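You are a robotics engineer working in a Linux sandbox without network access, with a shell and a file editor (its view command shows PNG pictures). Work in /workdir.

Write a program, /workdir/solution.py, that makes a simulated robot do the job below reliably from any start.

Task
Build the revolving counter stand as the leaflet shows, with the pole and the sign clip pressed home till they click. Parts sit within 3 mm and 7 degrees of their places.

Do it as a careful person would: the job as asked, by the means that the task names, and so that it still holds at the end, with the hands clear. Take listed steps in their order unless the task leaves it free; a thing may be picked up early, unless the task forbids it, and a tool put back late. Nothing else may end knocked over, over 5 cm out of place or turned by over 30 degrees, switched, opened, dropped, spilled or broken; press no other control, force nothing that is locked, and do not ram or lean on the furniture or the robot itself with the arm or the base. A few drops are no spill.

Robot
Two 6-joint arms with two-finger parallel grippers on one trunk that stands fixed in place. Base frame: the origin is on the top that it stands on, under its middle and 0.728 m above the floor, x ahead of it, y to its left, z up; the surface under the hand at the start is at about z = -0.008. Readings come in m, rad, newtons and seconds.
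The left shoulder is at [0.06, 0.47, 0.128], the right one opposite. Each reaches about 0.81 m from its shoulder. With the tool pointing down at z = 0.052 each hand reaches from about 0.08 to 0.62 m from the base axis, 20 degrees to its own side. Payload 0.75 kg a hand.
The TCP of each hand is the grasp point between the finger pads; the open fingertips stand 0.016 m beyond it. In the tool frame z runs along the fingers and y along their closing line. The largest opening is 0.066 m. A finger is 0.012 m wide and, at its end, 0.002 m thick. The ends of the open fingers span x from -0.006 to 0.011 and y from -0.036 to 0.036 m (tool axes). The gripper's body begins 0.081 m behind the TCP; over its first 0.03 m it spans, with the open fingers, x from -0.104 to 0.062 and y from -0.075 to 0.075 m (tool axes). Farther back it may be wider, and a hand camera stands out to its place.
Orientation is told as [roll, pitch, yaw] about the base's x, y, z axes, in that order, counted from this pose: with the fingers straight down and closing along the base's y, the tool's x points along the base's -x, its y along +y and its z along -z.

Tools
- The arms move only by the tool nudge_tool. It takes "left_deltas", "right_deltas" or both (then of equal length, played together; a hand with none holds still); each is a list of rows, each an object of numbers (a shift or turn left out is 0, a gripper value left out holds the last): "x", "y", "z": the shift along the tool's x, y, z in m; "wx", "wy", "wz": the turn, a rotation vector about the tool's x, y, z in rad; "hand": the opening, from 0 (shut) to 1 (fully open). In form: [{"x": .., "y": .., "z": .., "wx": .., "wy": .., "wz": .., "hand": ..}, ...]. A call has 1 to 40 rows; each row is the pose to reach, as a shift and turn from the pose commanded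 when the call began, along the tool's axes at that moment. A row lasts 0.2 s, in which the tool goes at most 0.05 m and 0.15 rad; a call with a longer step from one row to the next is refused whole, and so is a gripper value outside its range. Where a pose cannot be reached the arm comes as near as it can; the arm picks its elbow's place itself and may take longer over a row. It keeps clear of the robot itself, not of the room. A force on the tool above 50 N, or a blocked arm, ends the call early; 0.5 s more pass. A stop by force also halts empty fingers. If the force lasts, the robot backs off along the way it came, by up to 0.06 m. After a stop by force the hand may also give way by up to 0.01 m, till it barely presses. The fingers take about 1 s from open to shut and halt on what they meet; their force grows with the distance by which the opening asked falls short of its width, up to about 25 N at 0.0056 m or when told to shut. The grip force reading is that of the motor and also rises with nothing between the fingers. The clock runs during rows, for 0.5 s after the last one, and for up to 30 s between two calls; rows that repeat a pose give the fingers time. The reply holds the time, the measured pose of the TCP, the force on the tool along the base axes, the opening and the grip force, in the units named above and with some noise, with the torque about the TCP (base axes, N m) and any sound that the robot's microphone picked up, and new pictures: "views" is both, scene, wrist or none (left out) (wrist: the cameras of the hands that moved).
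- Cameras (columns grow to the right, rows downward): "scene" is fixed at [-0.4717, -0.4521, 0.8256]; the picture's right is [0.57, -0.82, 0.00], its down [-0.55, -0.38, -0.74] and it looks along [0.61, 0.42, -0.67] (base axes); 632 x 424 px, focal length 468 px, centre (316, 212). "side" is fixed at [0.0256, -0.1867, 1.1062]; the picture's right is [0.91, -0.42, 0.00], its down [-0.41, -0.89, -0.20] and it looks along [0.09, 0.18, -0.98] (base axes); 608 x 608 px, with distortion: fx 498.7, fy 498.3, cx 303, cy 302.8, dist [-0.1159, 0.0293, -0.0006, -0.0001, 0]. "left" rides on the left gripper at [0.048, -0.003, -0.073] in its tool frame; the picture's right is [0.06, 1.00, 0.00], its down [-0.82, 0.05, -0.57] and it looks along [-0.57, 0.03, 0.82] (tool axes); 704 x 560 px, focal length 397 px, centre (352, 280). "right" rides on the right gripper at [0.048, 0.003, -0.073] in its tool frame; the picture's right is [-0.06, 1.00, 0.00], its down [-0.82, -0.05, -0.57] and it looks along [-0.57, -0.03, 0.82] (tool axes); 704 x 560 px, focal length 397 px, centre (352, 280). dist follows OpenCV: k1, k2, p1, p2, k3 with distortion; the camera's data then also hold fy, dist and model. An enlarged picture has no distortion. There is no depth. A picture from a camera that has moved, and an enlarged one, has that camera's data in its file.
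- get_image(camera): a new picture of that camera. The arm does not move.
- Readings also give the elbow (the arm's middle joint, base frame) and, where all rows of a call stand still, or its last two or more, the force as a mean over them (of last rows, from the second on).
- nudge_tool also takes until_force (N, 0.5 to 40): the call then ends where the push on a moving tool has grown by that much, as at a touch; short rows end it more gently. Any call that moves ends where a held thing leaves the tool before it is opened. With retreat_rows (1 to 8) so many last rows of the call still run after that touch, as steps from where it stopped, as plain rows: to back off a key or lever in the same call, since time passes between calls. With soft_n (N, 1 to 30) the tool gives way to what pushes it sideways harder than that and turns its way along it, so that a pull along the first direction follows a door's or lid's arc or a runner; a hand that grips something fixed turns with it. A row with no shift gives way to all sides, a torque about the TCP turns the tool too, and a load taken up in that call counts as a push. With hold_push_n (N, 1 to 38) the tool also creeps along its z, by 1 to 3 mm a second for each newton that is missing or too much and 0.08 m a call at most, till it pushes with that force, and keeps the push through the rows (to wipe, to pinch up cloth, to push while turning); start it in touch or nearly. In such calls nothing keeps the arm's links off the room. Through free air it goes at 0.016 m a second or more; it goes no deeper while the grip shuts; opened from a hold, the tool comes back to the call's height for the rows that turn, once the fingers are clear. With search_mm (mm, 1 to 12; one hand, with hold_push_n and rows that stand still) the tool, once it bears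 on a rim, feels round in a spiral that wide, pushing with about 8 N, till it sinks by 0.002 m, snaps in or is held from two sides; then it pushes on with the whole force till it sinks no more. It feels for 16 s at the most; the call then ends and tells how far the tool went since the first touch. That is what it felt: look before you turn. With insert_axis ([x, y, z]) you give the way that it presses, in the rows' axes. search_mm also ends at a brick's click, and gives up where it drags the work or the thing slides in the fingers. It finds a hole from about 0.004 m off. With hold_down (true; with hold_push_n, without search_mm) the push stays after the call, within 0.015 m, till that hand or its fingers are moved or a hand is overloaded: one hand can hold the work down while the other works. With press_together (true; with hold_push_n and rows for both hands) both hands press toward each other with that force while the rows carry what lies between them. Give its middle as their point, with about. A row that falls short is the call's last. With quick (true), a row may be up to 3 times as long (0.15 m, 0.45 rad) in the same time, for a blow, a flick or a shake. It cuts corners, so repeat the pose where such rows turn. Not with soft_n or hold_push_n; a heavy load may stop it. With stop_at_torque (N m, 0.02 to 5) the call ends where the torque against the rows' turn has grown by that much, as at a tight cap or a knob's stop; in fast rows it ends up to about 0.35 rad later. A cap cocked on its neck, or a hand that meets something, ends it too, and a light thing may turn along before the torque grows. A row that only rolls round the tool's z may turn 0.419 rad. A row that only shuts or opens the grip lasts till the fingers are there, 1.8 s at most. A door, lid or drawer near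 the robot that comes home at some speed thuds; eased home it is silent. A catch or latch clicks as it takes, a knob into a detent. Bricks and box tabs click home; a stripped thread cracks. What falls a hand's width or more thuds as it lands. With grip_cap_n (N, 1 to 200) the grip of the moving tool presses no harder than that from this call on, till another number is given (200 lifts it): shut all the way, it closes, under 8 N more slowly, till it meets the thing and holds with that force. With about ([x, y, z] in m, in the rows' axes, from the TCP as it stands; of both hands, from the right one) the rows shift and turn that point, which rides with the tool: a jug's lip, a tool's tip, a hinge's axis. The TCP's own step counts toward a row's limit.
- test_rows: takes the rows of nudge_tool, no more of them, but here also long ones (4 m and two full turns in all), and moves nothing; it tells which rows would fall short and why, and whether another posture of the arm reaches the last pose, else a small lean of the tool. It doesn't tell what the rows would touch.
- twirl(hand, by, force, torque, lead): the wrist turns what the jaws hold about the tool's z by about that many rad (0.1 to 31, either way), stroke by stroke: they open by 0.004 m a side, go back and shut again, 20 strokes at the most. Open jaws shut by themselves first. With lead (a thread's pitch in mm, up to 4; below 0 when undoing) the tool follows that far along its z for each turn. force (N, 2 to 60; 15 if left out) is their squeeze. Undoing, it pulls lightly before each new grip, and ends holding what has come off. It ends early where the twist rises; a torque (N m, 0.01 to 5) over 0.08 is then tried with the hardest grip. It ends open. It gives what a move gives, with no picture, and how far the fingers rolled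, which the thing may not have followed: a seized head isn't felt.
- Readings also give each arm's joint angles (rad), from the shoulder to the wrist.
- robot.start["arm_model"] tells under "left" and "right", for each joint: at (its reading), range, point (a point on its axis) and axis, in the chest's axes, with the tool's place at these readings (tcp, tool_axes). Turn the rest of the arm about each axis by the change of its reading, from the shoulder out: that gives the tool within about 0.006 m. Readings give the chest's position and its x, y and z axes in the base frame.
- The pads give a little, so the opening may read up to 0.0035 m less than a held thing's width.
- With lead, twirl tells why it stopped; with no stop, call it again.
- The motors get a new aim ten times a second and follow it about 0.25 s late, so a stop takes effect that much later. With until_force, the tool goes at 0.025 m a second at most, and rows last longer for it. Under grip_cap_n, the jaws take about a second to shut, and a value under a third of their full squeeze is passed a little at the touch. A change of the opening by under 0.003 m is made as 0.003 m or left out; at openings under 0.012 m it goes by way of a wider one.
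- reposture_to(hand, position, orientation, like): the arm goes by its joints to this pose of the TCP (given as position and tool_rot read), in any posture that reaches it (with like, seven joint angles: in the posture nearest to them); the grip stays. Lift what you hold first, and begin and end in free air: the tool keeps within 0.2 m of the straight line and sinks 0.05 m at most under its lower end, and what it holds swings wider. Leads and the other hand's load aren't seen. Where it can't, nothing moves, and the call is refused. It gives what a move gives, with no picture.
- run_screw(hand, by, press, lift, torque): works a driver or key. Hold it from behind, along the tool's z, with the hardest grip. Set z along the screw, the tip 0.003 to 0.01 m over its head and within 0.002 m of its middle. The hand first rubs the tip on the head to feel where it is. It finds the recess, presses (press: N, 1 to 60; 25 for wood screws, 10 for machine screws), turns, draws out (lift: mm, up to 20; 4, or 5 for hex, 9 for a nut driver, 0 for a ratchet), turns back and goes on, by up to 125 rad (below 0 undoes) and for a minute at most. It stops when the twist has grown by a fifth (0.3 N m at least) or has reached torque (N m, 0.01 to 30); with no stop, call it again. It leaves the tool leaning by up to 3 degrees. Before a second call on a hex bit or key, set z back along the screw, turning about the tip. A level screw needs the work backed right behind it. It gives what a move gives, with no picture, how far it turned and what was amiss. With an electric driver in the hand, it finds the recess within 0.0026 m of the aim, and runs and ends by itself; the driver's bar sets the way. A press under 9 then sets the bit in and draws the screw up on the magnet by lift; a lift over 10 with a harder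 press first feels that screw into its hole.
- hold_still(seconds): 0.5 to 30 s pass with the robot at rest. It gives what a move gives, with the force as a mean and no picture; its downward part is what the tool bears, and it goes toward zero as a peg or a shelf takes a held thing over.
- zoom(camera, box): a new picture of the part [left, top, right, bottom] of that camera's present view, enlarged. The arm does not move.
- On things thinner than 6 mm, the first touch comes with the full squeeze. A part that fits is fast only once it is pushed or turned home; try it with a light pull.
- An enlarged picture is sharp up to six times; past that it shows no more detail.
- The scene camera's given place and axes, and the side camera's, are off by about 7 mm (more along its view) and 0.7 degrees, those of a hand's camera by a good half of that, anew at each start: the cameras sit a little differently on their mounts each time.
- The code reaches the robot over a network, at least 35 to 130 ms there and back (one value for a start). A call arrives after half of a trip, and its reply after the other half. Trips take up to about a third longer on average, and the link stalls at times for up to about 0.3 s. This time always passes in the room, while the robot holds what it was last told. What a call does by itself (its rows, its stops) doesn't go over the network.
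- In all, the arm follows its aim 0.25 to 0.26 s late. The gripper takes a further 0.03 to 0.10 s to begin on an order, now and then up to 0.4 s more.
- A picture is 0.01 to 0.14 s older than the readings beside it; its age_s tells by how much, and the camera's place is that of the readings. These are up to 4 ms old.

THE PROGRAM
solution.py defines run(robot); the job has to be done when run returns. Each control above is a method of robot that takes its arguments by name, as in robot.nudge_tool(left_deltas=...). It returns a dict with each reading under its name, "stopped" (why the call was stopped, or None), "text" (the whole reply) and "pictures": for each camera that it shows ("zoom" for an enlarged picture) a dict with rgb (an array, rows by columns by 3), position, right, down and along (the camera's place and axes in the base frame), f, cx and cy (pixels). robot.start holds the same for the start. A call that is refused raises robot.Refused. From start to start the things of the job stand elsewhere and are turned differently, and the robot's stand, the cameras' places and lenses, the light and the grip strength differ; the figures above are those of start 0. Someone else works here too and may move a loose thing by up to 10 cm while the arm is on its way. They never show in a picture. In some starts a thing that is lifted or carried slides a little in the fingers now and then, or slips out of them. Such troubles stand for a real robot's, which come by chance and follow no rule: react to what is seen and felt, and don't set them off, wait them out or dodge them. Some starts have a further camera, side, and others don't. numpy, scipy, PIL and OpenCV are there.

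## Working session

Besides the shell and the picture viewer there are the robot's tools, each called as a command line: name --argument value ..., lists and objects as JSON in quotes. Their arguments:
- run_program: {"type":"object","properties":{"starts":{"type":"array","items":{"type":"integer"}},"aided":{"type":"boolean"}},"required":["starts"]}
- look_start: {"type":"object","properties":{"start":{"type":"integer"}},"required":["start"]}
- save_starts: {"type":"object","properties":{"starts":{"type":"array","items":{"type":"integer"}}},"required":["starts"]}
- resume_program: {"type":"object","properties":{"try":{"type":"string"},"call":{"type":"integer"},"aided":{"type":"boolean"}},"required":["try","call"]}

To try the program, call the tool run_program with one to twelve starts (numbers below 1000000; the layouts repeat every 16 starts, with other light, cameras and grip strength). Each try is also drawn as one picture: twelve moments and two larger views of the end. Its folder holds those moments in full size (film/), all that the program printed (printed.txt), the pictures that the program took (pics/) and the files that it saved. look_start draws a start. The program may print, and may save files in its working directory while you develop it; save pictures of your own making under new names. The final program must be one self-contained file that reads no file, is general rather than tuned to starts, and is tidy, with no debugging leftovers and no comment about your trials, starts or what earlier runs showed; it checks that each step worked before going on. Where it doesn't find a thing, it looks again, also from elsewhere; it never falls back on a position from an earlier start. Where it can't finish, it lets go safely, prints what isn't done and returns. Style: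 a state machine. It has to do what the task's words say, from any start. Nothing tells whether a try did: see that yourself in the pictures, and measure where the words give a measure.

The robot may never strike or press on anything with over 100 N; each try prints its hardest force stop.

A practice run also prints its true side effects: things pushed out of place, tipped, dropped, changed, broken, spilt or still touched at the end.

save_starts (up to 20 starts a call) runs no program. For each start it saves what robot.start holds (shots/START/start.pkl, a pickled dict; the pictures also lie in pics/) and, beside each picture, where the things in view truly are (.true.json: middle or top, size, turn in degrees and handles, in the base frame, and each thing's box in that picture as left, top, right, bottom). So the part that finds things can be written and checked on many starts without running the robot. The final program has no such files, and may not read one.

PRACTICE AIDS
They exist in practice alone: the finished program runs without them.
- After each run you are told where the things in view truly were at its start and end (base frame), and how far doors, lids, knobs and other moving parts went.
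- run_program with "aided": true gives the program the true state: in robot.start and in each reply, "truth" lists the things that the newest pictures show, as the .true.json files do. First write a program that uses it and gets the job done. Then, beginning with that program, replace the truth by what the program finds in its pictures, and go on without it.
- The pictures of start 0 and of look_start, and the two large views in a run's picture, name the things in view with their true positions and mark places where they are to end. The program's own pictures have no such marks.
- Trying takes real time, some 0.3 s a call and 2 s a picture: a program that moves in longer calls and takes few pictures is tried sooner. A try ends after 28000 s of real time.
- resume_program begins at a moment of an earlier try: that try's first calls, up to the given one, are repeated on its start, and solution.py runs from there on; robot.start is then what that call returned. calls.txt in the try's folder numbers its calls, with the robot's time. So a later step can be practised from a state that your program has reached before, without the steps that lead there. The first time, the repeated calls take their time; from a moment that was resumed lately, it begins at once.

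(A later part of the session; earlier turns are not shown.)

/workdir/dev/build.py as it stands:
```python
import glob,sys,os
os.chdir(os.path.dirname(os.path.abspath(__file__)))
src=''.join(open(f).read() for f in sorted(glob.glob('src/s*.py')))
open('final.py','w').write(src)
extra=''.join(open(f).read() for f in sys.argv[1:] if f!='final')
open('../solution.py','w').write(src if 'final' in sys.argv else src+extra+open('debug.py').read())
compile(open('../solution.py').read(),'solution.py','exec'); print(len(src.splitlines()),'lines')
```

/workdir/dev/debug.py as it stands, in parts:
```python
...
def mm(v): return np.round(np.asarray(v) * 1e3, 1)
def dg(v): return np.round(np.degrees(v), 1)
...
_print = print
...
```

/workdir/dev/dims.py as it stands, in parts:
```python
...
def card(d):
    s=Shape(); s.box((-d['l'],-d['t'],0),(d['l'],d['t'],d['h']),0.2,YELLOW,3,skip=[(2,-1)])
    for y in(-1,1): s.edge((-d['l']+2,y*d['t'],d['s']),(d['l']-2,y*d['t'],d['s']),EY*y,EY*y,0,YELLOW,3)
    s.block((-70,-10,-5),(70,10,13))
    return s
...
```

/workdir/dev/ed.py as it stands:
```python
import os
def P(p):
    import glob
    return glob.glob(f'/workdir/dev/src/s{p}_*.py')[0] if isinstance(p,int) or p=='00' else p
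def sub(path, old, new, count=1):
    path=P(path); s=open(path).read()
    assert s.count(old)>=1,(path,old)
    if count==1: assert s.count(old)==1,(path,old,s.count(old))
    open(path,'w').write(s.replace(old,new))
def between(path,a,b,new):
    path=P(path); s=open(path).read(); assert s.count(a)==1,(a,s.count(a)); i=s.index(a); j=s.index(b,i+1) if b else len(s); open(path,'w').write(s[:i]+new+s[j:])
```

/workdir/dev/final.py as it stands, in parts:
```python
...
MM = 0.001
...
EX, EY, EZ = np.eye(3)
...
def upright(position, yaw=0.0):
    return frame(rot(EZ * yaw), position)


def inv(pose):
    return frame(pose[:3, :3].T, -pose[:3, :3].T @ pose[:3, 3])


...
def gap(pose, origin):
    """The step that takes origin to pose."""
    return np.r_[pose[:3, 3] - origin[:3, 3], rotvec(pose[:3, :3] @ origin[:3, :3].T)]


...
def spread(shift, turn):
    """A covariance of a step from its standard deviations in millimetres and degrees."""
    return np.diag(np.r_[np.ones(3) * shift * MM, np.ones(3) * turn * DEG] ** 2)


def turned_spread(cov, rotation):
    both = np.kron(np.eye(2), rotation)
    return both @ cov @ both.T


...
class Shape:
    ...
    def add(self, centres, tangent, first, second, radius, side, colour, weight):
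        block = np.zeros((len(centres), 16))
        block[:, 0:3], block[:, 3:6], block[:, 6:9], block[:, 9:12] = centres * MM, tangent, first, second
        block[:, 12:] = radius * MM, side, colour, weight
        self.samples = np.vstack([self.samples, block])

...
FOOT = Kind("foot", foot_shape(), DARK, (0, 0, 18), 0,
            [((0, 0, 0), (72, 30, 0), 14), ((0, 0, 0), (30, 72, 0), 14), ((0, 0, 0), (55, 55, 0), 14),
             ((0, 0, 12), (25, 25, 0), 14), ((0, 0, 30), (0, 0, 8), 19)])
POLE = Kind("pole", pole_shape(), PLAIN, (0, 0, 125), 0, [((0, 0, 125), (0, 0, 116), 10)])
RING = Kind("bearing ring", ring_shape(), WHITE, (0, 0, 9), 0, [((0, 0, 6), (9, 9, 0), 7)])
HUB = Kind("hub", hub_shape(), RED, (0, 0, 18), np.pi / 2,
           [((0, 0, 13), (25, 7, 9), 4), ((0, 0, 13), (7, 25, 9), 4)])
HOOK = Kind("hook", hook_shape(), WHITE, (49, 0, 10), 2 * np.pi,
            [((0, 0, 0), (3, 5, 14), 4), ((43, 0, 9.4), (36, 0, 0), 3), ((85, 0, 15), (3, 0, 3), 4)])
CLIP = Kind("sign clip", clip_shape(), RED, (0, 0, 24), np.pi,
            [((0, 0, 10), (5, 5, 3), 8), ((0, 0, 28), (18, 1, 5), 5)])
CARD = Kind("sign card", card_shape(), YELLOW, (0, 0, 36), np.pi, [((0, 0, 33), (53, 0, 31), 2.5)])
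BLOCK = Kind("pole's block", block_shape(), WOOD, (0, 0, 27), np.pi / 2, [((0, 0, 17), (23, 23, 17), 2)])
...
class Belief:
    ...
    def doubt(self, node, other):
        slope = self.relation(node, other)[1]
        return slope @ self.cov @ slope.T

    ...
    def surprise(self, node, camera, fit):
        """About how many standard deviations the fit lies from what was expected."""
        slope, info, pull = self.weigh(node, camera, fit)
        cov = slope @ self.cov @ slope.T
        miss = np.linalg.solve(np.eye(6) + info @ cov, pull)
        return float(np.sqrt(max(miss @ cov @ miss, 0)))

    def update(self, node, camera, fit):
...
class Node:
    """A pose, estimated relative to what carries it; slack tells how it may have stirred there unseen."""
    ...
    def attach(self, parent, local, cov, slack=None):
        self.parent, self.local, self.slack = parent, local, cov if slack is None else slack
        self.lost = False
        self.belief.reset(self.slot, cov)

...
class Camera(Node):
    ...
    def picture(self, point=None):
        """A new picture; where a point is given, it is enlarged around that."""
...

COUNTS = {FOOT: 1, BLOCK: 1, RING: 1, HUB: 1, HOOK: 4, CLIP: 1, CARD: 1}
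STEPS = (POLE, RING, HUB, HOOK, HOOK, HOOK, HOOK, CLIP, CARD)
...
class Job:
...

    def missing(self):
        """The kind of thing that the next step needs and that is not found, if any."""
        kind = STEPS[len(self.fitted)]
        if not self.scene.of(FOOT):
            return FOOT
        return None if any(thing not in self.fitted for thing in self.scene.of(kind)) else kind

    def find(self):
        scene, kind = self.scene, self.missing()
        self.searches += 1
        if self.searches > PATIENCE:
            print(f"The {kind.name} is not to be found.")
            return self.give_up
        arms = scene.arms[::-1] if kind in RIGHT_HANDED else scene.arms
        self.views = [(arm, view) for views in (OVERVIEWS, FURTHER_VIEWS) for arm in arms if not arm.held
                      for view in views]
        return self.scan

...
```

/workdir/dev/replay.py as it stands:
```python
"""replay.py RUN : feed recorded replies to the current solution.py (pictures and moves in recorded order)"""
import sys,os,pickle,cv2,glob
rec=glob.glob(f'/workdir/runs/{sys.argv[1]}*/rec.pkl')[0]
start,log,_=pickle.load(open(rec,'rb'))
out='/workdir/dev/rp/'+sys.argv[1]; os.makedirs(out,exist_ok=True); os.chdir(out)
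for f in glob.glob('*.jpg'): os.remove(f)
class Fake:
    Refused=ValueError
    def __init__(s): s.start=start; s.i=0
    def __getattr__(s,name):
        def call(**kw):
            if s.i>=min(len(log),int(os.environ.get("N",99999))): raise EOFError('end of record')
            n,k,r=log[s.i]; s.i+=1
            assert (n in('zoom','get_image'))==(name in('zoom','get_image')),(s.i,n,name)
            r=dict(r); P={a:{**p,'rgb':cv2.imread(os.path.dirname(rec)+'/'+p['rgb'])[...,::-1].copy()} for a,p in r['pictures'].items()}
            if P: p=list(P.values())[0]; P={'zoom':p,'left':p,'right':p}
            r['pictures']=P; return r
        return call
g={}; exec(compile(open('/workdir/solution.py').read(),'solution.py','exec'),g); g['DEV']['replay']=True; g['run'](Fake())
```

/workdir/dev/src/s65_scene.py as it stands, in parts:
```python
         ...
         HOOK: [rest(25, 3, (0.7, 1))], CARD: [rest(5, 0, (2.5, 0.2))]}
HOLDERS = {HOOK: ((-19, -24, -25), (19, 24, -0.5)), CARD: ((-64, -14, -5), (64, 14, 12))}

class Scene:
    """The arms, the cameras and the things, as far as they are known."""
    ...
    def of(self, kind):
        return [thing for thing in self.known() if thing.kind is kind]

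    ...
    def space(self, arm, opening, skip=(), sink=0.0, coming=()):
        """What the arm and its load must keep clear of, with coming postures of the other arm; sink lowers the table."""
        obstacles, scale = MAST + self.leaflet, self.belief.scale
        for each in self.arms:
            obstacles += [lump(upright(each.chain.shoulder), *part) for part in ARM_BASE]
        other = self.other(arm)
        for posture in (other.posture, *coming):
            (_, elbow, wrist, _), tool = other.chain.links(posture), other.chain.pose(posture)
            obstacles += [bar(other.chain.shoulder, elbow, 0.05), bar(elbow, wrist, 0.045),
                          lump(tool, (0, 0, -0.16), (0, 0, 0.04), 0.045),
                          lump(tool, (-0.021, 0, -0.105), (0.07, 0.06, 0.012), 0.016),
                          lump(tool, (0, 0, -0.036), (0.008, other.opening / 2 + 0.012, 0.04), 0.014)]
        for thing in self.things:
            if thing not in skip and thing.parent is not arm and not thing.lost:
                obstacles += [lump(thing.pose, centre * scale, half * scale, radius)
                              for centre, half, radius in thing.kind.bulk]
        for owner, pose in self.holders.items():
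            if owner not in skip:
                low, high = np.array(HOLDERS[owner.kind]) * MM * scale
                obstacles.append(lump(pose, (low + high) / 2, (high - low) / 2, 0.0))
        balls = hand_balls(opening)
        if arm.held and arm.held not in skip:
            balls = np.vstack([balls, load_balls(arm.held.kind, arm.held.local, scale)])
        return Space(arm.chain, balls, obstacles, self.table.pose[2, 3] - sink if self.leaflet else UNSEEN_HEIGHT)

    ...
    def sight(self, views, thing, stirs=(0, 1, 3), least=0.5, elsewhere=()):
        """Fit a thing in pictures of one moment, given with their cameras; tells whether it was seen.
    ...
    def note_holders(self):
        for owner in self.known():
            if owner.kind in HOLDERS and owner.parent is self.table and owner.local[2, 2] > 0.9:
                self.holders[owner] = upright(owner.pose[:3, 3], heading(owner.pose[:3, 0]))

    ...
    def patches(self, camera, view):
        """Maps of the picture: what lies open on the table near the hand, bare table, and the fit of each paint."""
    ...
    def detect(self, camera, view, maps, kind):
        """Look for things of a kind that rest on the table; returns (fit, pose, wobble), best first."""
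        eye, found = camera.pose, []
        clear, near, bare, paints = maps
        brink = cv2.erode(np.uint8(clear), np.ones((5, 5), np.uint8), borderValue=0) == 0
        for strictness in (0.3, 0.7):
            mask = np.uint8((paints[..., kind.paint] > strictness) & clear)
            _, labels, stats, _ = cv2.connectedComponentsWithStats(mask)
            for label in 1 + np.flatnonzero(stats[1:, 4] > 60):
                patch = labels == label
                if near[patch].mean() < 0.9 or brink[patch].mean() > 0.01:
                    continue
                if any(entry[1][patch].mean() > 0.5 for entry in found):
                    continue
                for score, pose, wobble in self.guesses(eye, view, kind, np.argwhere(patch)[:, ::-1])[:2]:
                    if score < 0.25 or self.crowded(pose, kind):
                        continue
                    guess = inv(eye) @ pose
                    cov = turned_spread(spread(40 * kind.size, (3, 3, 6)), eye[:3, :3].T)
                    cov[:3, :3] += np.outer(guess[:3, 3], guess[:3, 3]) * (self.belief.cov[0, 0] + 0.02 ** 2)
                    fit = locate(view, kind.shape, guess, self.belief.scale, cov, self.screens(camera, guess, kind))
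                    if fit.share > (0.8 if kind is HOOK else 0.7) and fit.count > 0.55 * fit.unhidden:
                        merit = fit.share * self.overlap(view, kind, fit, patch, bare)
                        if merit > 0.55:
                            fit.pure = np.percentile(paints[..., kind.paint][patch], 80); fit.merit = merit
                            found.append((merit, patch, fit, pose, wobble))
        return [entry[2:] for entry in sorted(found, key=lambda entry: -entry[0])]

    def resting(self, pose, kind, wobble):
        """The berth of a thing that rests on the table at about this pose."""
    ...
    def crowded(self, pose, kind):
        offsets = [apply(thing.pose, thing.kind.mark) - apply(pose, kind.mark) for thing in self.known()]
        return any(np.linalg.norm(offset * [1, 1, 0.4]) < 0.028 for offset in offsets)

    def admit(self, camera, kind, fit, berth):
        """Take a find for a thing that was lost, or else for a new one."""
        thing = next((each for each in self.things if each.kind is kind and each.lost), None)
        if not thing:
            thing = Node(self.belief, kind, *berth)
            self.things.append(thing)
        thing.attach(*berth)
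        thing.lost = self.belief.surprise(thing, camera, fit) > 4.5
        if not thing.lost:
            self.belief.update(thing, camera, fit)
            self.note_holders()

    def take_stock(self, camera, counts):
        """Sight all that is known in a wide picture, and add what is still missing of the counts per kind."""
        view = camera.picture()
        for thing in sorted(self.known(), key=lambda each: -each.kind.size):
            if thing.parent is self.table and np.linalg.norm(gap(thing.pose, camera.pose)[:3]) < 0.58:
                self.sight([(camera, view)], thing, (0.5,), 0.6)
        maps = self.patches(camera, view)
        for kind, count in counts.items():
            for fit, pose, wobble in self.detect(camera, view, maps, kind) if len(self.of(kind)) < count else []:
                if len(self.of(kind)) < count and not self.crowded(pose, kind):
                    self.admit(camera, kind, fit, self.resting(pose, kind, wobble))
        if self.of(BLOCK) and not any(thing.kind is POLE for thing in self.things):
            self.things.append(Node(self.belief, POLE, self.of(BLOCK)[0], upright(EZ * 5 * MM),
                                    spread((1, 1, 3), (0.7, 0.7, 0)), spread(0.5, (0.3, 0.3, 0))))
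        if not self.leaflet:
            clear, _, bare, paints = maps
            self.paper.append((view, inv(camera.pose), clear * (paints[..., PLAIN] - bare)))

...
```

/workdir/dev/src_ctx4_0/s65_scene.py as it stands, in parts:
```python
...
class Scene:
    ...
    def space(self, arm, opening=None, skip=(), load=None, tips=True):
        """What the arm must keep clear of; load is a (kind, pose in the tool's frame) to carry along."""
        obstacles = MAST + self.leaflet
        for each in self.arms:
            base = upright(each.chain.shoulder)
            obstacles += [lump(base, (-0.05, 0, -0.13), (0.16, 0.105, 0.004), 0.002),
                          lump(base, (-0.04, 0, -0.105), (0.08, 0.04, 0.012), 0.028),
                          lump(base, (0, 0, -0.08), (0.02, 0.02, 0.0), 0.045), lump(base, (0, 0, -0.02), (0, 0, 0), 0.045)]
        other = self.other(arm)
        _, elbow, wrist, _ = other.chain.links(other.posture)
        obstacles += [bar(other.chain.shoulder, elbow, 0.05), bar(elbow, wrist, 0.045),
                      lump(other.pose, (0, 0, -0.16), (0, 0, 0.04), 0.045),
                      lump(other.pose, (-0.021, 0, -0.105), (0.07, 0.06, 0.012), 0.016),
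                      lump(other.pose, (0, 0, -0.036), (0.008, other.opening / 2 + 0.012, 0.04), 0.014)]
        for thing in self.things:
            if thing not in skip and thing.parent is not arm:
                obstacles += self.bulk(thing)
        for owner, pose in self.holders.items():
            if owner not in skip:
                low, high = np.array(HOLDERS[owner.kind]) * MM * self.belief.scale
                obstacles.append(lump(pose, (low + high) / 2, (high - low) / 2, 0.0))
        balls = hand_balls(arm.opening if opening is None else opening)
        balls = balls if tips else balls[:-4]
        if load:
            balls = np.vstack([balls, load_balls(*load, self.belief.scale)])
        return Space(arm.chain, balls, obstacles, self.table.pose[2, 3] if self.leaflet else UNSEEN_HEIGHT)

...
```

```bash
cd /workdir/dev && cat > e12.py <<'EOF'
from ed import *
sub(65, "                            fit.pure = np.percentile(paints[..., kind.paint][patch], 80); fit.merit = merit\n", "")
sub(65, '''        brink = cv2.erode(np.uint8(clear), np.ones((5, 5), np.uint8), borderValue=0) == 0
        for strictness in (0.3, 0.7):
            mask = np.uint8((paints[..., kind.paint] > strictness) & clear)
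            _, labels, stats, _ = cv2.connectedComponentsWithStats(mask)
''','''        brink = cv2.erode(np.uint8(clear), np.ones((5, 5), np.uint8), borderValue=0) == 0
        paint = paints[..., kind.paint]
        for strictness in (0.3, 0.7):
            _, labels, stats, _ = cv2.connectedComponentsWithStats(np.uint8((paint > strictness) & clear))
''')
sub(65, "                if any(entry[1][patch].mean() > 0.5 for entry in found):", "                if np.percentile(paint[patch], 80) < 0.7 or any(entry[1][patch].mean() > 0.5 for entry in found):")
sub(65, "if thing not in skip and thing.parent is not arm and not thing.lost:", "if thing not in skip and thing.parent is not arm:")
between(65, "    def admit(self", "        if not self.leaflet:\n            clear, _", '''    def admit(self, camera, view, kind, fit, berth):
        """Take a find for a thing that was lost, or else for a new one. A block counts only with the pole in it."""
        thing = next((each for each in self.things if each.kind is kind and each.lost), None)
        if not thing:
            thing = Node(self.belief, kind, *berth)
            self.things.append(thing)
            if kind is BLOCK:
                self.things.append(Node(self.belief, POLE, thing, upright(EZ * 5 * MM),
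                                        spread((1, 1, 3), (0.7, 0.7, 0)), spread(0.5, (0.3, 0.3, 0))))
        thing.attach(*berth)
        thing.lost = self.belief.surprise(thing, camera, fit) > 4.5
        if not thing.lost:
            self.belief.update(thing, camera, fit)
            thing.lost = not all(self.sight([(camera, view)], each) for each in self.things if each.parent is thing)
            self.note_holders()

    def take_stock(self, camera, counts):
        """Sight the things in a wide picture, and look on the table for what is missing of the counts per kind."""
        view = camera.picture()
        for thing in sorted(self.things, key=lambda each: -each.kind.size):
            if thing.lost != (thing.parent is self.table) and np.linalg.norm(gap(thing.pose, camera.pose)[:3]) < 0.58:
                thing.lost &= not self.sight([(camera, view)], thing, (0.5,), 0.7 if thing.lost else 0.6)
        maps = self.patches(camera, view)
        for kind, count in counts.items():
            for fit, pose, wobble in self.detect(camera, view, maps, kind) if len(self.of(kind)) < count else []:
                if len(self.of(kind)) < count and not self.crowded(pose, kind):
                    self.admit(camera, view, kind, fit, self.resting(pose, kind, wobble))
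''')
sub(70, "COUNTS = {FOOT: 1, BLOCK: 1, RING: 1, HUB: 1, HOOK: 4, CLIP: 1, CARD: 1}", "COUNTS = {FOOT: 1, HUB: 1, RING: 1, HOOK: 4, CLIP: 1, CARD: 1, BLOCK: 1}")
between(70, "    def missing(self):", "    def find(self):", '''    def missing(self):
        """A kind of thing that is not found, if any; after the first search only the next step's needs count."""
        needed = (FOOT,) + (STEPS[:len(self.fitted) + 1] if self.searches > 1 else STEPS)
        return next((kind for kind in needed if len(self.scene.of(kind)) < needed.count(kind)), None)

''')
EOF
python3 e12.py; python3 build.py; ls -d ../runs/02[2-5]_* | xargs -n1 basename | N=26 OMP_NUM_THREADS=1 xargs -P2 -n1 python3 replay.py > /dev/null; for d in rp/02[2-5]_*; do echo $d $(grep -cE "yaw.*tilt" $d/log.txt) $(grep -E "== " $d/log.txt | cut -c10-20) $(grep -E " pole  | pole REJ" $d/log.txt | cut -c1-62| sed 's/  */ /g'); done
```

```text
2073 lines
rp/022_start1 11 find [ 18] v008 l pole share 0.76 n 94 surprise 0.8 mov [ 26] pole [207.3 256. -3.2] yaw 96.9 tilt [-0. -0.
rp/022_start10 11 choose_hand approach po [ 18] v008 l pole share 0.60 n 90 surprise 1.9 mov [ 26] pole [261.8 223.5 -2. ] yaw -2.0 tilt [ 0.9 -0.
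rp/022_start3 11 choose_hand approach po [ 18] v008 l pole share 0.80 n 183 surprise 0.9 mov [ 26] pole [240.3 301.8 -2.2] yaw -0.1 tilt [-0. 0.]
rp/022_start8 11 choose_hand approach po [ 22] v010 l pole share 0.86 n 144 surprise 1.6 mov [ 26] pole [235.1 255.3 0.2] yaw 95.9 tilt [ 0.1 -0.
rp/023_start1 11 find [ 18] v008 l pole share 0.78 n 94 surprise 0.9 mov [ 26] pole [208.1 254.3 -2.7] yaw 97.0 tilt [-0. -0.
rp/023_start3 11 choose_hand approach po [ 18] v008 l pole share 0.78 n 80 surprise 1.2 mov [ 26] pole [224.5 239.4 0.3] yaw 2.5 tilt [ 0.3 -0.2
rp/023_start36 11 choose_hand approach po [ 18] v008 l pole share 0.78 n 80 surprise 1.2 mov [ 26] pole [224.5 239.4 0.3] yaw 2.5 tilt [ 0.3 -0.2
rp/023_start37 11 choose_hand approach po [ 20] v009 l pole share 0.75 n 118 surprise 1.1 mov [ 26] pole [281.6 226.9 -1.3] yaw 84.6 tilt [ 0.5 -0.
rp/023_start44 11 choose_hand approach po [ 20] v009 l pole share 0.52 n 119 surprise 1.4 mov [ 26] pole [263. 237.9 -0.1] yaw 83.7 tilt [ 0.4 -0.
rp/023_start45 11 choose_hand approach po [ 18] v008 l pole share 0.66 n 51 surprise 1.2 mov [ 26] pole [284. 214.1 -0.3] yaw -4.8 tilt [ 0.1 -0.
rp/023_start46 11 choose_hand approach po [ 18] v008 l pole share 0.70 n 55 surprise 0.7 mov [ 26] pole [250. 239.9 -7.6] yaw 86.7 tilt [0. 0.1]
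rp/023_start47 10 find [ 18] v008 l pole share 0.68 n 64 surprise 1.2 mov [ 26] pole [215.5 249.9 -1.5] yaw 94.5 tilt [ 0.4 -0.
rp/024_start45 11 choose_hand approach po [ 18] v008 l pole share 0.77 n 62 surprise 1.7 mov [ 26] pole [283.5 213.6 -2.7] yaw -5.4 tilt [ 0.6 -0.
rp/024_start48 11 choose_hand approach po [ 20] v009 l pole share 0.76 n 136 surprise 0.7 mov [ 26] pole [264. 252. -4.2] yaw -0.9 tilt [ 0.2 -0.
rp/024_start49 11 choose_hand approach po [ 18] v008 l pole share 0.66 n 53 surprise 0.9 mov [ 26] pole [208.4 257.7 -4.6] yaw 96.6 tilt [-0.2 -0.
rp/024_start50 11 choose_hand approach po [ 20] v009 l pole share 0.68 n 133 surprise 1.2 mov [ 26] pole [267.8 238. -5.6] yaw -0.1 tilt [ 0.7 -0.
rp/024_start51 11 choose_hand approach po [ 22] v010 l pole share 0.81 n 183 surprise 1.0 mov [ 26] pole [241.7 298.5 -3.7] yaw 0.7 tilt [ 0.1 -0.1
rp/024_start52 11 choose_hand approach po [ 18] v008 l pole share 0.75 n 91 surprise 1.3 mov [ 26] pole [223.3 239.2 -0.8] yaw 92.5 tilt [0.4 0.1]
rp/024_start53 11 choose_hand approach po [ 20] v009 l pole share 0.76 n 126 surprise 1.3 mov [ 26] pole [282.1 226.4 -3.2] yaw -5.6 tilt [ 0.6 -0.
rp/024_start54 11 choose_hand approach po [ 18] v008 l pole share 0.73 n 103 surprise 1.2 mov [ 26] pole [232.3 265.3 3.1] yaw 93.6 tilt [ 0.4 -0.
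rp/024_start55 11 choose_hand approach po [ 18] v008 l pole share 0.86 n 72 surprise 1.3 mov [ 26] pole [254.4 237.1 -4.1] yaw 86.5 tilt [ 0.4 -0.
rp/024_start56 11 choose_hand approach po [ 22] v010 l pole share 0.88 n 148 surprise 1.7 mov [ 26] pole [233.6 255.4 -0.6] yaw 5.6 tilt [ 0.2 -0.5
rp/024_start58 11 choose_hand approach po [ 20] v009 l pole share 0.75 n 184 surprise 1.4 mov [ 26] pole [262.3 223.2 -2.8] yaw 88.0 tilt [ 0.5 -0.
rp/024_start59 11 find [ 18] v008 l pole share 0.73 n 101 surprise 1.3 mov [ 26] pole [223.9 254.6 4.4] yaw 4.4 tilt [ 0.3 -0.1
rp/025_start39 11 choose_hand approach po [ 18] v008 l pole share 0.74 n 87 surprise 1.0 mov [ 26] pole [253.9 234.6 -3.5] yaw 86.2 tilt [ 0.4 -0.
rp/025_start41 10 find [ 18] v008 l pole share 0.82 n 138 surprise 1.1 mov [ 26] pole [256.1 281.5 1.1] yaw 3.7 tilt [ 0.4 -0.3
rp/025_start57 11 choose_hand approach po [ 18] v008 l pole share 0.74 n 99 surprise 1.0 mov [ 26] pole [254.9 281.2 2.8] yaw 93.7 tilt [ 0.1 -0.
rp/025_start60 10 find [ 20] v009 l pole share 0.72 n 129 surprise 2.1 mov [ 26] pole [265.9 239. -1.2] yaw 84.5 tilt [ 0.8 -0.
rp/025_start61 11 choose_hand approach po [ 20] v009 l pole share 0.59 n 124 surprise 1.3 mov [ 26] pole [284.5 213.1 -2.9] yaw -5.4 tilt [ 0.5 -0.
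rp/025_start62 10 find [ 18] v008 l pole share 0.66 n 48 surprise 0.3 mov [ 26] pole [247.1 240.9 -4.9] yaw -3.2 tilt [-0. 0.]
rp/025_start63 11 choose_hand approach po [ 18] v008 l pole share 0.77 n 75 surprise 1.4 mov [ 26] pole [215.5 249.7 -0.9] yaw 4.4 tilt [ 0.3 -0.5
rp/025_start64 11 choose_hand approach po [ 20] v009 l pole share 0.64 n 125 surprise 0.9 mov [ 26] pole [264.3 250.6 -4.8] yaw -0.8 tilt [ 0.2 -0.
rp/025_start65 10 find [ 18] v008 l pole share 0.72 n 59 surprise 0.8 mov [ 26] pole [206.7 257.2 -3.6] yaw 6.7 tilt [-0. -0.2
rp/025_start66 11 choose_hand approach po [ 20] v009 l pole share 0.84 n 131 surprise 0.8 mov [ 26] pole [268.9 237. -6.1] yaw -0.2 tilt [ 0.3 -0.
rp/025_start67 11 choose_hand approach po [ 18] v008 l pole share 0.80 n 183 surprise 0.7 mov [ 26] pole [240.6 299.2 -4.6] yaw 89.7 tilt [0.1 0.1]
rp/025_start68 11 find [ 18] v008 l pole share 0.68 n 72 surprise 0.7 mov [ 26] pole [223.4 237.8 -1.3] yaw 2.4 tilt [0.2 0.1]
```

```bash
cd /workdir/dev && for r in 022_start1 023_start47 024_start59 025_start41 025_start60 025_start62 025_start65 025_start68; do echo "--- $r: real: $(grep -E '== find' ../runs/$r/log.txt | tr '\n' ' ') $(grep -m1 'sign card' ../runs/$r/log.txt | cut -c1-120)"; N=26 V=1 python3 replay.py $r >/dev/null; grep -E "card" rp/$r/log.txt | cut -c1-140;  grep -E "yaw.*tilt" rp/$r/log.txt | cut -c7-19 | tr '\n' ' '; echo; done
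```

```text
--- 022_start1: real: [136] == find pole [188] == find pole  [ 11]    v005 r sign card    share 0.86 n 158 surprise 3.3 moved [-7.7 -7.2 -1.5] [  0.8  -3.2 -11.8] off [ 4.4 -8.9  3.
[ 11]    v005 candidate sign card share 0.84 overlap 0.68 px [319. 106.]
[ 11]    v005 candidate sign card share 0.84 overlap 0.68 px [318. 106.]
[ 26] sign card    [ 259.6 -259.6   -7.1] yaw 96.0 tilt [0. 0.] off [ 2.6 -9.6 -4.4]
foot          hook          hook          hook          hook          sign clip     bearing ring  sign card     hub           pole's block  pole          
--- 023_start47: real: [106] == find hub  [  7]    v003 r sign card    share 0.90 n 157 surprise 2.6 moved [ 2.5 -4.2 -1.3] [ 5.3 -1.  -8.5] off [  3.1 -16.2  -0.
[  7]    v003 candidate sign card share 0.91 overlap 1.00 px [263. 199.]
[  7]    v003 candidate sign card share 0.89 overlap 1.00 px [264. 199.]
[  7]    v003 r sign card    share 0.91 n 193 surprise 3.5 moved [-1.5 -0.3 -3.1] [ 4.2 -1.6  3.6] off [  2.9 -14.4   0.3]
[  9]    v004 r sign card    share 0.93 n  82 surprise 1.1 moved [-0.  -1.4  1.3] [0.3 0.2 0.2] off [  3.2 -13.2   0.1]
[ 11]    v005 r sign card    share 0.65 n 132 surprise 1.0 moved [-0.3 -2.  -1.1] [ 0.1 -0.5  0. ] off [  1.4 -17.4   0.8]
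[ 13]    v006 r sign card    share 0.85 n  22 surprise 0.8 moved [-0.2 -1.1  0.7] [-0.  -0.1  0.5] off [  8.  -15.5   0.1]
[ 26] sign card    [ 252.3 -265.5   -2.9] yaw 93.8 tilt [-5.7 -0.5] off [ 5.9 -5.8 -4. ]
foot          hook          hook          hook          sign clip     sign card     hook          hub           pole's block  pole          
--- 024_start59: real:  [ 11]    v005 r sign card    share 0.85 n 170 surprise 3.9 moved [ 3.9 -2.7 -2. ] [ 0.9 -2.8 -8.7] off [ 8.1  0.4 -0.5]
[ 11]    v005 candidate sign card share 0.96 overlap 0.57 px [322. 106.]
[ 11]    v005 candidate sign card share 0.96 overlap 0.71 px [309. 106.]
[ 26] sign card    [ 257.9 -260.5   -0.1] yaw 84.0 tilt [0. 0.] off [10.9 -2.5 -6.5]
foot          hook          hook          hook          hook          sign clip     sign card     hub           pole's block  pole          bearing ring  
--- 025_start41: real: [113] == find hub [263] == find hook  [ 11]    v005 r sign card    share 0.81 n 163 surprise 3.2 moved [ 6.3  0.1 -2.9] [ 0.6 -3.5 -9.1] off [ 5.4 -3.9 -0.6]
[ 11]    v005 candidate sign card share 0.80 overlap 1.00 px [347. 113.]
[ 11]    v005 candidate sign card share 0.81 overlap 1.00 px [347. 113.]
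[ 11]    v005 r sign card    share 0.81 n 171 surprise 3.2 moved [ 2.6  0.  -3. ] [ 0.6 -3.6 -9.1] off [ 5.3 -3.8 -0.5]
[ 13]    v006 r sign card    share 0.83 n  27 surprise 1.3 moved [ 1.9 -0.7  1.3] [ 0.  -0.  -0.9] off [ 9.2 -3.9 -1.7]
[ 26] sign card    [ 279.5 -230.8    2.8] yaw 94.4 tilt [-3.7  0. ] off [ 7.2  0.2 -2.1]
foot          hook          sign clip     sign card     hook          bearing ring  pole's block  pole          hook          hub           
--- 025_start60: real: [217] == find hook  [  7]    v003 r sign card    share 0.96 n 179 surprise 2.3 moved [ 0.4  8.6 -0.8] [-4.3  0.9 12.4] off [-5.1  3.5 -2.7]
[  7]    v003 candidate sign card share 0.95 overlap 1.00 px [255. 195.]
[  7]    v003 candidate sign card share 0.95 overlap 1.00 px [255. 195.]
[  7]    v003 r sign card    share 0.95 n 181 surprise 1.9 moved [ 0.9  2.  -0.5] [-1.3  1.2  0.8] off [-3.8  3.3 -2.7]
[  9]    v004 r sign card    share 0.96 n  88 surprise 0.8 moved [0.6 3.4 0.6] [-0.2  0.1 -0. ] off [-3.2  3.7 -2.5]
[ 11]    v005 r sign card    share 0.85 n 132 surprise 1.7 moved [1.4 2.7 1.1] [-0.   0.5  0.3] off [-2.4  0.7 -3.7]
[ 13]    v006 r sign card    share 0.98 n  78 surprise 0.9 moved [-0.4 -0.8  1.1] [-0.2 -0.4 -0.2] off [ 0.9  0.3 -4.4]
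[ 26] sign card    [ 207.1 -268.    -0.9] yaw 84.4 tilt [ 2. -0.] off [-0.7 -2.  -3.7]
hook          sign clip     sign card     foot          hook          hook          bearing ring  hub           pole's block  pole          
--- 025_start62: real: [255] == find hook  [  7]    v003 r sign card    share 0.84 n 193 surprise 3.1 moved [ 4.   4.5 -4. ] [0.8 0.4 9.6] off [-15.9  -5.7   4.5]
[  7]    v003 candidate sign card share 0.84 overlap 1.00 px [285. 183.]
[  7]    v003 candidate sign card share 0.84 overlap 1.00 px [285. 183.]
[  7]    v003 r sign card    share 0.84 n 193 surprise 2.9 moved [ 1.1  0.7 -4.8] [ 4.1  0.4 -1.9] off [-14.5  -7.5   4.5]
[  9]    v004 r sign card    share 0.88 n  69 surprise 0.7 moved [ 0.4 -0.8  0.1] [0.1 0.3 0.1] off [-14.4  -5.6   4.8]
[ 11]    v005 r sign card    share 0.66 n  80 surprise 2.3 moved [ 3.9  2.5 -1.4] [ 0.1 -0.1  0. ] off [-3.4 -6.7  3.7]
[ 13]    v006 r sign card    share 0.92 n  67 surprise 2.0 moved [ 1.2 -0.   2.9] [-0.6 -1.   0.1] off [ 1.4 -6.2  2.9]
[ 26] sign card    [ 212.4 -271.5   -2.5] yaw 87.1 tilt [-2.3  0.3] off [ 1.1 -3.3  1.9]
hook          sign clip     sign card     foot          hook          hook          bearing ring  hub           pole's block  pole          
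--- 025_start65: real: [248] == find hook  [ 11]    v005 r sign card    share 0.87 n 172 surprise 3.5 moved [ 0.8 -4.1 -2.9] [ 0.4 -2.7  0.1] off [-2.3 -7.9  2.2]
[ 11]    v005 candidate sign card share 0.87 overlap 1.00 px [319.  97.]
[ 11]    v005 candidate sign card share 0.88 overlap 1.00 px [318.  98.]
[ 11]    v005 r sign card    share 0.88 n 172 surprise 3.8 moved [ 7.2 -3.6 -3.4] [-0.  -2.6 12.1] off [-3.4 -6.6  2.1]
[ 13]    v006 r sign card    share 0.84 n  21 surprise 1.7 moved [ 2.2 -1.7  1.4] [ 0.  -0.   0.7] off [ 0.1 -6.   1.6]
[ 26] sign card    [ 260.1 -248.4   -4.1] yaw 96.2 tilt [-2.3 -0.3] off [ 1.8  1.5 -1.2]
foot          hook          hook          sign clip     bearing ring  hook          sign card     hub           pole's block  pole          
--- 025_start68: real: [312] == find sign clip  [316]    v107 r sign card    share 0.76 n 153 surprise 2.6 moved [-2.8 -1.7 -2.4] [ 4.6 -2.2  4. ] off [-5.2  4.2  2. ]
[ 11]    v005 candidate sign card share 0.92 overlap 0.42 px [314.  79.]
[ 11]    v005 candidate sign card share 0.90 overlap 0.62 px [313.  73.]
[ 26] sign card    [ 238.5 -268.4   -2.9] yaw 84.0 tilt [0. 0.] off [-3.5  0.6 -5.4]
foot          hook          hook          hook          hook          sign clip     sign card     hub           bearing ring  pole's block  pole          
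```

```bash
cd /workdir/dev && python3 - <<'EOF'
from ed import *
sub(65, '''                    cov = turned_spread(spread(40 * kind.size, (3, 3, 6)), eye[:3, :3].T)
''','''                    cov = turned_spread(spread(40 * kind.size, (*np.add(wobble, 0.7), 6)), guess[:3, :3])
                    cov[3:, 3:] += self.belief.doubt(self.table, camera)[3:, 3:]
''')
EOF
cat > rscan.sh <<'EOF'
cd /workdir/dev; ls -d ../runs/${1:-02[2-5]}_* | xargs -n1 basename | N=26 OMP_NUM_THREADS=1 xargs -P2 -n1 python3 replay.py > /dev/null; for d in rp/${1:-02[2-5]}_*; do echo $d $(grep -cE "yaw.*tilt" $d/log.txt) $(grep -E "== find" $d/log.txt | cut -c10-20) $(grep -m1 -E "sign card" $d/log.txt | cut -c8-60) $(grep -E "sign card.*yaw" $d/log.txt | cut -c45-); done
EOF
python3 build.py; bash rscan.sh
```

```text
2074 lines
rp/022_start1 11 v005 r sign card share 0.89 n 173 surprise 3.2 m w 97.6 tilt [3.4 0.1] off [ 2. 4.6 -4.1]
rp/022_start10 11 v003 r sign card share 0.94 n 193 surprise 3.4 m w 87.9 tilt [-4.2 0.1] off [ 1.2 1.1 -3.6]
rp/022_start3 11 v003 r sign card share 0.84 n 218 surprise 4.1 m w 89.9 tilt [-2.8 0.1] off [-1.2 2.5 4.4]
rp/022_start8 11 v005 r sign card share 0.85 n 154 surprise 2.2 m w 95.9 tilt [-2.6 -0.1] off [-5.9 -0.8 -4.3]
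rp/023_start1 11 v005 r sign card share 0.87 n 152 surprise 3.4 m w 96.7 tilt [-3.4 0.1] off [ 4. 1.8 -0.6]
rp/023_start3 11 v005 r sign card share 0.92 n 80 surprise 0.9 m w 92.8 tilt [ 0.7 -0.1] off [-6.5 6.4 -7.1]
rp/023_start36 11 v005 r sign card share 0.92 n 80 surprise 0.9 m w 92.8 tilt [ 0.7 -0.1] off [-6.5 6.4 -7.1]
rp/023_start37 11 v003 r sign card share 0.85 n 193 surprise 3.9 m w 84.5 tilt [-3. 0.3] off [-5. -0.4 -0.4]
rp/023_start44 10 find v003 r sign card share 0.93 n 193 surprise 2.2 m w 84.5 tilt [2.6 0.3] off [-4.4 -0.5 -1.2]
rp/023_start45 11 v003 r sign card share 0.94 n 159 surprise 2.5 m w 84.9 tilt [2.9 0.3] off [ 0.4 -2.8 -6.1]
rp/023_start46 11 v003 r sign card share 0.84 n 176 surprise 2.4 m w 87.0 tilt [-2.5 0. ] off [ 2.9 -0. -0.5]
rp/023_start47 10 find v003 r sign card share 0.91 n 193 surprise 3.4 m w 93.6 tilt [-5.2 -0.4] off [ 5.4 -4.9 -4.4]
rp/024_start45 11 v003 r sign card share 0.94 n 155 surprise 2.1 m w 84.8 tilt [ 3.1 -0.1] off [ 1.1 -0.4 -5.9]
rp/024_start48 11 v005 r sign card share 0.90 n 172 surprise 3.4 m w 89.4 tilt [-2.5 0.2] off [5.6 4.8 0.4]
rp/024_start49 11 v005 r sign card share 0.88 n 172 surprise 3.2 m w 96.1 tilt [-2.2 -0.1] off [ 3.4 -0.2 -2.7]
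rp/024_start50 11 v003 r sign card share 0.91 n 155 surprise 2.2 m w 89.3 tilt [-3. 0.1] off [ 5.1 -0.5 -2.7]
rp/024_start51 11 v003 r sign card share 0.84 n 218 surprise 3.8 m w 89.9 tilt [-2.8 0.2] off [-1.7 0.1 5.6]
rp/024_start52 10 find v005 r sign card share 0.90 n 166 surprise 3.3 m w 92.9 tilt [-2. 0.2] off [-6.1 5.4 -1.9]
rp/024_start53 11 v003 r sign card share 0.84 n 193 surprise 3.9 m w 84.5 tilt [-2.7 0.2] off [-5.3 -0. -1. ]
rp/024_start54 11 v005 r sign card share 0.88 n 175 surprise 4.3 m w 93.6 tilt [-3.1 0.1] off [4.4 2.4 1.2]
rp/024_start55 11 v005 r sign card share 0.96 n 172 surprise 3.1 m w 86.7 tilt [-2.1 0.2] off [ 3. 5.9 -0.5]
rp/024_start56 11 v005 r sign card share 0.93 n 165 surprise 2.7 m w 96.2 tilt [-3.2 0.1] off [-7.1 -1.2 -4.3]
rp/024_start58 11 v005 r sign card share 0.91 n 172 surprise 2.8 m w 88.1 tilt [-2.7 0.3] off [ 0.5 3.7 -1.3]
rp/024_start59 11 find ign card [ 258. -260.3 -0.2] yaw 84.0 tilt [0. w 84.0 tilt [0. 0.] off [11. -2.3 -6.5]
rp/025_start39 11 v003 r sign card share 0.85 n 193 surprise 4.2 m w 86.6 tilt [-2.2 0.1] off [1.9 2.5 0.4]
rp/025_start41 10 find v005 r sign card share 0.82 n 178 surprise 3.2 m w 94.3 tilt [-3.8 -0.3] off [ 8. 0.2 -2.1]
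rp/025_start57 11 v005 r sign card share 0.91 n 163 surprise 3.0 m w 93.3 tilt [-3.3 0.2] off [ 4.4 2.6 -2. ]
rp/025_start60 10 find v003 r sign card share 0.96 n 155 surprise 2.0 m w 84.4 tilt [ 2.7 -0.1] off [-1.1 -1.4 -3.2]
rp/025_start61 11 v003 r sign card share 0.93 n 193 surprise 3.7 m w 84.9 tilt [2.4 0.4] off [ 0.8 0.2 -4. ]
rp/025_start62 11 v003 r sign card share 0.84 n 193 surprise 3.2 m w 87.1 tilt [-2.2 0.1] off [ 0.7 -2.6 0.7]
rp/025_start63 11 v003 r sign card share 0.93 n 157 surprise 2.5 m w 94.2 tilt [-3.1 -0.1] off [ 2.4 0.4 -3. ]
rp/025_start64 11 v005 r sign card share 0.89 n 172 surprise 3.0 m w 89.2 tilt [-2.8 0.3] off [4.2 3.2 0.3]
rp/025_start65 10 find v005 r sign card share 0.87 n 172 surprise 3.7 m w 96.2 tilt [-2.3 -0.3] off [ 1.9 1.4 -1. ]
rp/025_start66 11 v003 r sign card share 0.90 n 193 surprise 3.4 m w 89.6 tilt [-4. 0.1] off [ 5.5 -4.2 -1.6]
rp/025_start67 11 v003 r sign card share 0.88 n 218 surprise 3.9 m w 90.0 tilt [-3.5 -0.1] off [-2. 1.2 2. ]
rp/025_start68 11 find ign card [ 238.4 -268. -3.3] yaw 84.0 tilt [0. w 84.0 tilt [0. 0.] off [-3.6 1. -5.8]
```

```bash
cd /workdir/dev && cat > tail1.py <<'EOF'

_adm=Scene.admit
def adm(self,camera,view,kind,fit,berth):
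    if kind is CARD:
        P=inv(self.table.pose)@camera.pose@fit.pose; e=gap(inv(berth.local)@P,np.eye(4)); _print('ADMIT',mm(e[:3]),dg(e[3:]),'scale %.3f'%self.belief.scale)
    _adm(self,camera,view,kind,fit,berth)
Scene.admit=adm
EOF
python3 build.py tail1.py; for r in 024_start59 025_start68 025_start39 024_start54 024_start53 025_start67 025_start61; do N=12 python3 replay.py $r | grep ADMIT; done; python3 build.py; python3 - <<'EOF'
import cv2,numpy as np
L=[('025_start39',3,275,180),('024_start53',3,275,180),('025_start68',5,315,80),('024_start59',5,315,100)]
cv2.imwrite('/workdir/dev/m.png',np.vstack([np.hstack([cv2.resize(cv2.getRectSubPix(cv2.imread(f),(150,150),(x,y)),None,fx=2.6,fy=2.6,interpolation=cv2.INTER_CUBIC) for d,n,x,y in L for f in [f'/workdir/dev/rp/{d}/v{n:03d}.jpg' if k else f'/workdir/runs/{d}/c{2*n+1:03d}.png']]) for k in (0,1)]))
EOF
```

```text
2074 lines
ADMIT [-0.5 -0.9 20.3] [-9.4  1.9  8.7] scale 1.032
ADMIT [-1.2  6.1 21.6] [-2.5  2.   8.6] scale 1.002
ADMIT [ 1.   7.6 17.3] [ -4.    0.6 -13.8] scale 0.931
ADMIT [-3.3  5.3 17.4] [-3.7  1.3  9.5] scale 1.016
ADMIT [-0.4  7.7 16.6] [-4.3  0.5 -9.3] scale 0.917
ADMIT [-0.7  3.  18.5] [-5.3  0.  -3.5] scale 0.948
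ADMIT [ 2.1  9.1 15.1] [  0.7   1.8 -10. ] scale 0.918
2074 lines
```

View /workdir/dev/m.png

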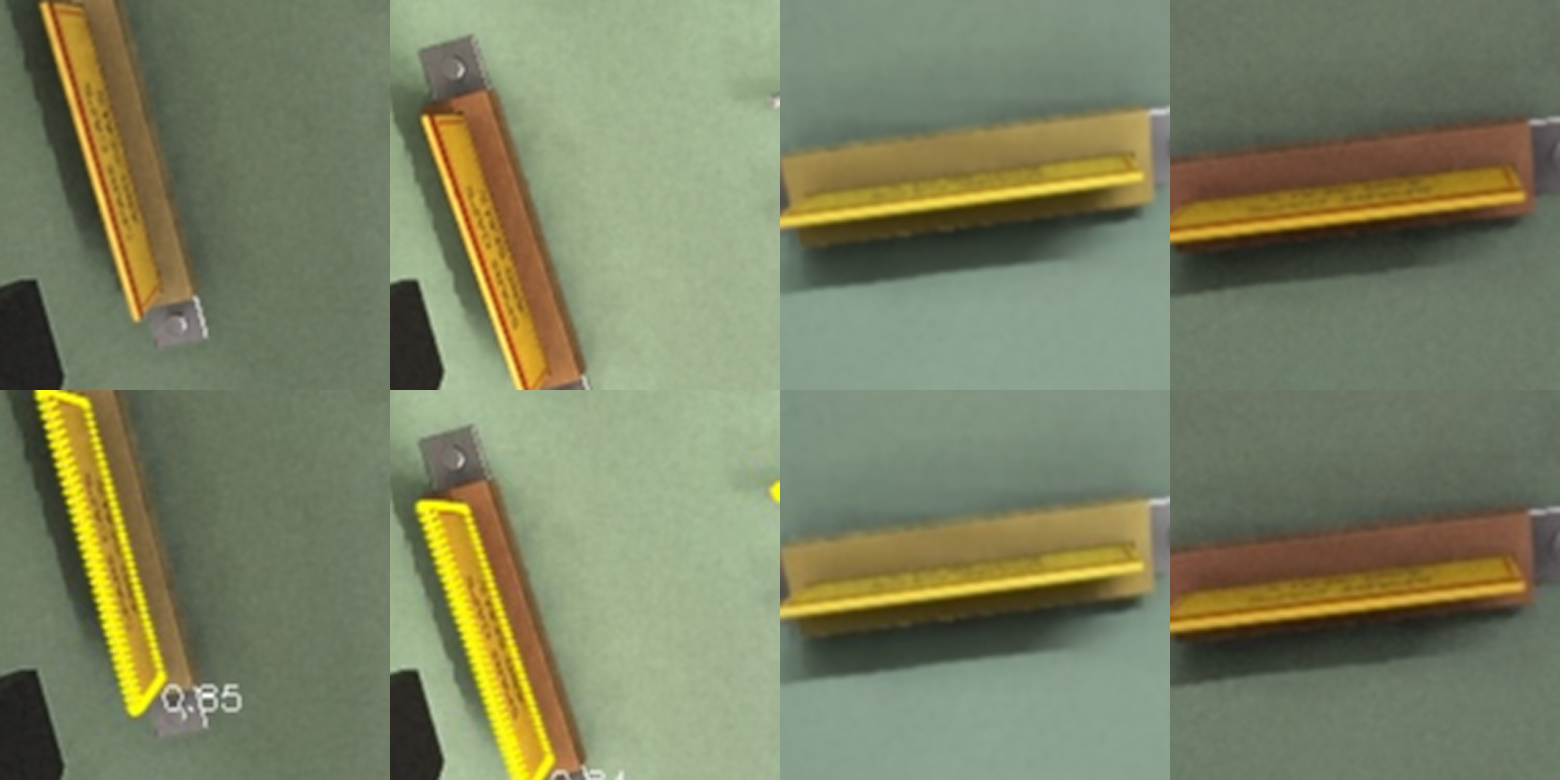

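```bash
cd /workdir/dev && python3 - <<'EOF'
from ed import *
sub(65, "CARD: ((-64, -14, -5), (64, 14, 12))", "CARD: ((-64, -14, -5), (64, 14, 27))")
EOF
python3 build.py; bash rscan.sh
```

```text
2074 lines
rp/022_start1 11 v005 r sign card share 0.98 n 80 surprise 3.3 m w 97.3 tilt [0.9 0.1] off [0. 3.5 0.5]
rp/022_start10 11 v003 r sign card share 0.94 n 147 surprise 2.2 m w 88.0 tilt [-3.5 0.4] off [ 1.1 0.8 -4.8]
rp/022_start3 11 v003 r sign card share 0.82 n 179 surprise 4.0 m w 90.0 tilt [-2.6 0.1] off [-1.1 2.2 3.9]
rp/022_start8 11 v005 r sign card share 0.81 n 159 surprise 2.7 m w 95.7 tilt [-3.4 0.1] off [-5.2 -1.3 -3.4]
rp/023_start1 11 v005 r sign card share 0.87 n 148 surprise 2.5 m w 96.9 tilt [ 0.4 -0. ] off [ 1.7 2.4 -1.3]
rp/023_start3 11 v005 r sign card share 0.96 n 80 surprise 0.9 m w 92.8 tilt [ 0.6 -0.1] off [-6.5 5.6 -6.8]
rp/023_start36 11 v005 r sign card share 0.96 n 80 surprise 0.9 m w 92.8 tilt [ 0.6 -0.1] off [-6.5 5.6 -6.8]
rp/023_start37 11 v003 r sign card share 0.95 n 115 surprise 4.1 m w 84.4 tilt [-6.6 0.9] off [-1.5 2.1 -3.5]
rp/023_start44 10 find v003 r sign card share 0.93 n 166 surprise 2.2 m w 84.4 tilt [2.5 0.3] off [-4.4 -0.3 -1.3]
rp/023_start45 11 v003 r sign card share 0.95 n 147 surprise 2.3 m w 84.8 tilt [ 3.2 -0.2] off [ 1.2 -0.7 -5.7]
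rp/023_start46 11 v003 r sign card share 0.97 n 116 surprise 3.7 m w 87.1 tilt [-12. 1.1] off [ 6.1 1.7 -1.5]
rp/023_start47 10 find v003 r sign card share 0.90 n 147 surprise 2.5 m w 93.8 tilt [-4.3 0.2] off [ 5.2 -5.1 -4.8]
rp/024_start45 11 v003 r sign card share 0.95 n 147 surprise 2.0 m w 84.8 tilt [ 3.3 -0.2] off [ 1.1 -0.1 -6. ]
rp/024_start48 11 find ign card [ 249.9 -262.7 -6.5] yaw 96.0 tilt [0. w 96.0 tilt [0. 0.] off [ 5.9 -2.7 -4. ]
rp/024_start49 11 v005 r sign card share 0.99 n 80 surprise 2.2 m w 96.4 tilt [0.8 0.1] off [ 1.9 0.2 -3.8]
rp/024_start50 11 v003 r sign card share 0.88 n 147 surprise 2.2 m w 89.4 tilt [-3.7 0.4] off [ 5.6 -1.1 -2.6]
rp/024_start51 11 v003 r sign card share 0.86 n 135 surprise 3.5 m w 89.9 tilt [-3.7 0.1] off [-1.6 -1. 2.3]
rp/024_start52 10 find v005 r sign card share 0.99 n 80 surprise 2.5 m w 92.8 tilt [1.3 0.1] off [-7.3 6.1 -2.7]
rp/024_start53 11 v003 r sign card share 0.97 n 80 surprise 1.9 m w 84.3 tilt [-1.8 0.3] off [-5.5 -0.4 -3.8]
rp/024_start54 11 v005 r sign card share 0.96 n 94 surprise 4.1 m w 93.5 tilt [-9. -0.7] off [ 8.2 3.5 -4.1]
rp/024_start55 11 v003 r sign card share 0.97 n 115 surprise 4.3 m w 86.9 tilt [-6. 0.2] off [ 5.2 5.1 -1.7]
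rp/024_start56 11 v005 r sign card share 0.92 n 161 surprise 2.6 m w 96.1 tilt [-3.3 0.1] off [-5.9 -0.9 -4.6]
rp/024_start58 11 v005 r sign card share 0.89 n 133 surprise 2.4 m w 88.1 tilt [-2.2 0.2] off [ 0.2 4. -1.7]
rp/024_start59 11 v005 r sign card share 0.90 n 133 surprise 3.9 m w 94.9 tilt [-6.8 -0. ] off [ 8.1 9. -2.6]
rp/025_start39 11 v003 r sign card share 0.83 n 167 surprise 4.2 m w 86.6 tilt [-2.9 -0. ] off [2.2 2.8 0.4]
rp/025_start41 10 find v005 r sign card share 0.80 n 158 surprise 3.1 m w 94.3 tilt [-3.6 -0. ] off [ 7.2 0.2 -2.2]
rp/025_start57 11 v005 r sign card share 0.89 n 158 surprise 2.9 m w 93.3 tilt [-3.4 0.1] off [ 4.6 2.6 -2.1]
rp/025_start60 9 find v003 r sign card share 0.97 n 144 surprise 1.8 m w 84.4 tilt [0.8 0. ] off [-0.5 -1.7 -3.6]
rp/025_start61 11 v003 r sign card share 0.94 n 149 surprise 3.3 m w 84.8 tilt [ 4.7 -0.4] off [ 0.6 1.2 -4.9]
rp/025_start62 11 v003 r sign card share 0.82 n 161 surprise 3.2 m w 87.1 tilt [-1.9 0.1] off [ 0.6 -2.4 0.4]
rp/025_start63 11 v003 r sign card share 0.91 n 147 surprise 2.5 m w 94.1 tilt [-5.7 0.3] off [ 3.6 0.5 -3.2]
rp/025_start64 11 v005 r sign card share 0.90 n 134 surprise 2.6 m w 89.2 tilt [-2.8 0.2] off [ 4.2 3.1 -0. ]
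rp/025_start65 10 find v005 r sign card share 0.95 n 80 surprise 1.4 m w 96.4 tilt [0.3 0. ] off [ 2.5 2.4 -6. ]
rp/025_start66 11 v003 r sign card share 0.91 n 146 surprise 2.4 m w 89.6 tilt [-2.4 -0. ] off [ 4.1 -3.6 -2.4]
rp/025_start67 11 v003 r sign card share 0.84 n 169 surprise 3.0 m w 89.9 tilt [-2.3 0.1] off [-3.1 1. 2.5]
rp/025_start68 11 v005 r sign card share 0.96 n 80 surprise 3.9 m w 92.8 tilt [2.5 0.2] off [-8.4 6. -0.9]
```

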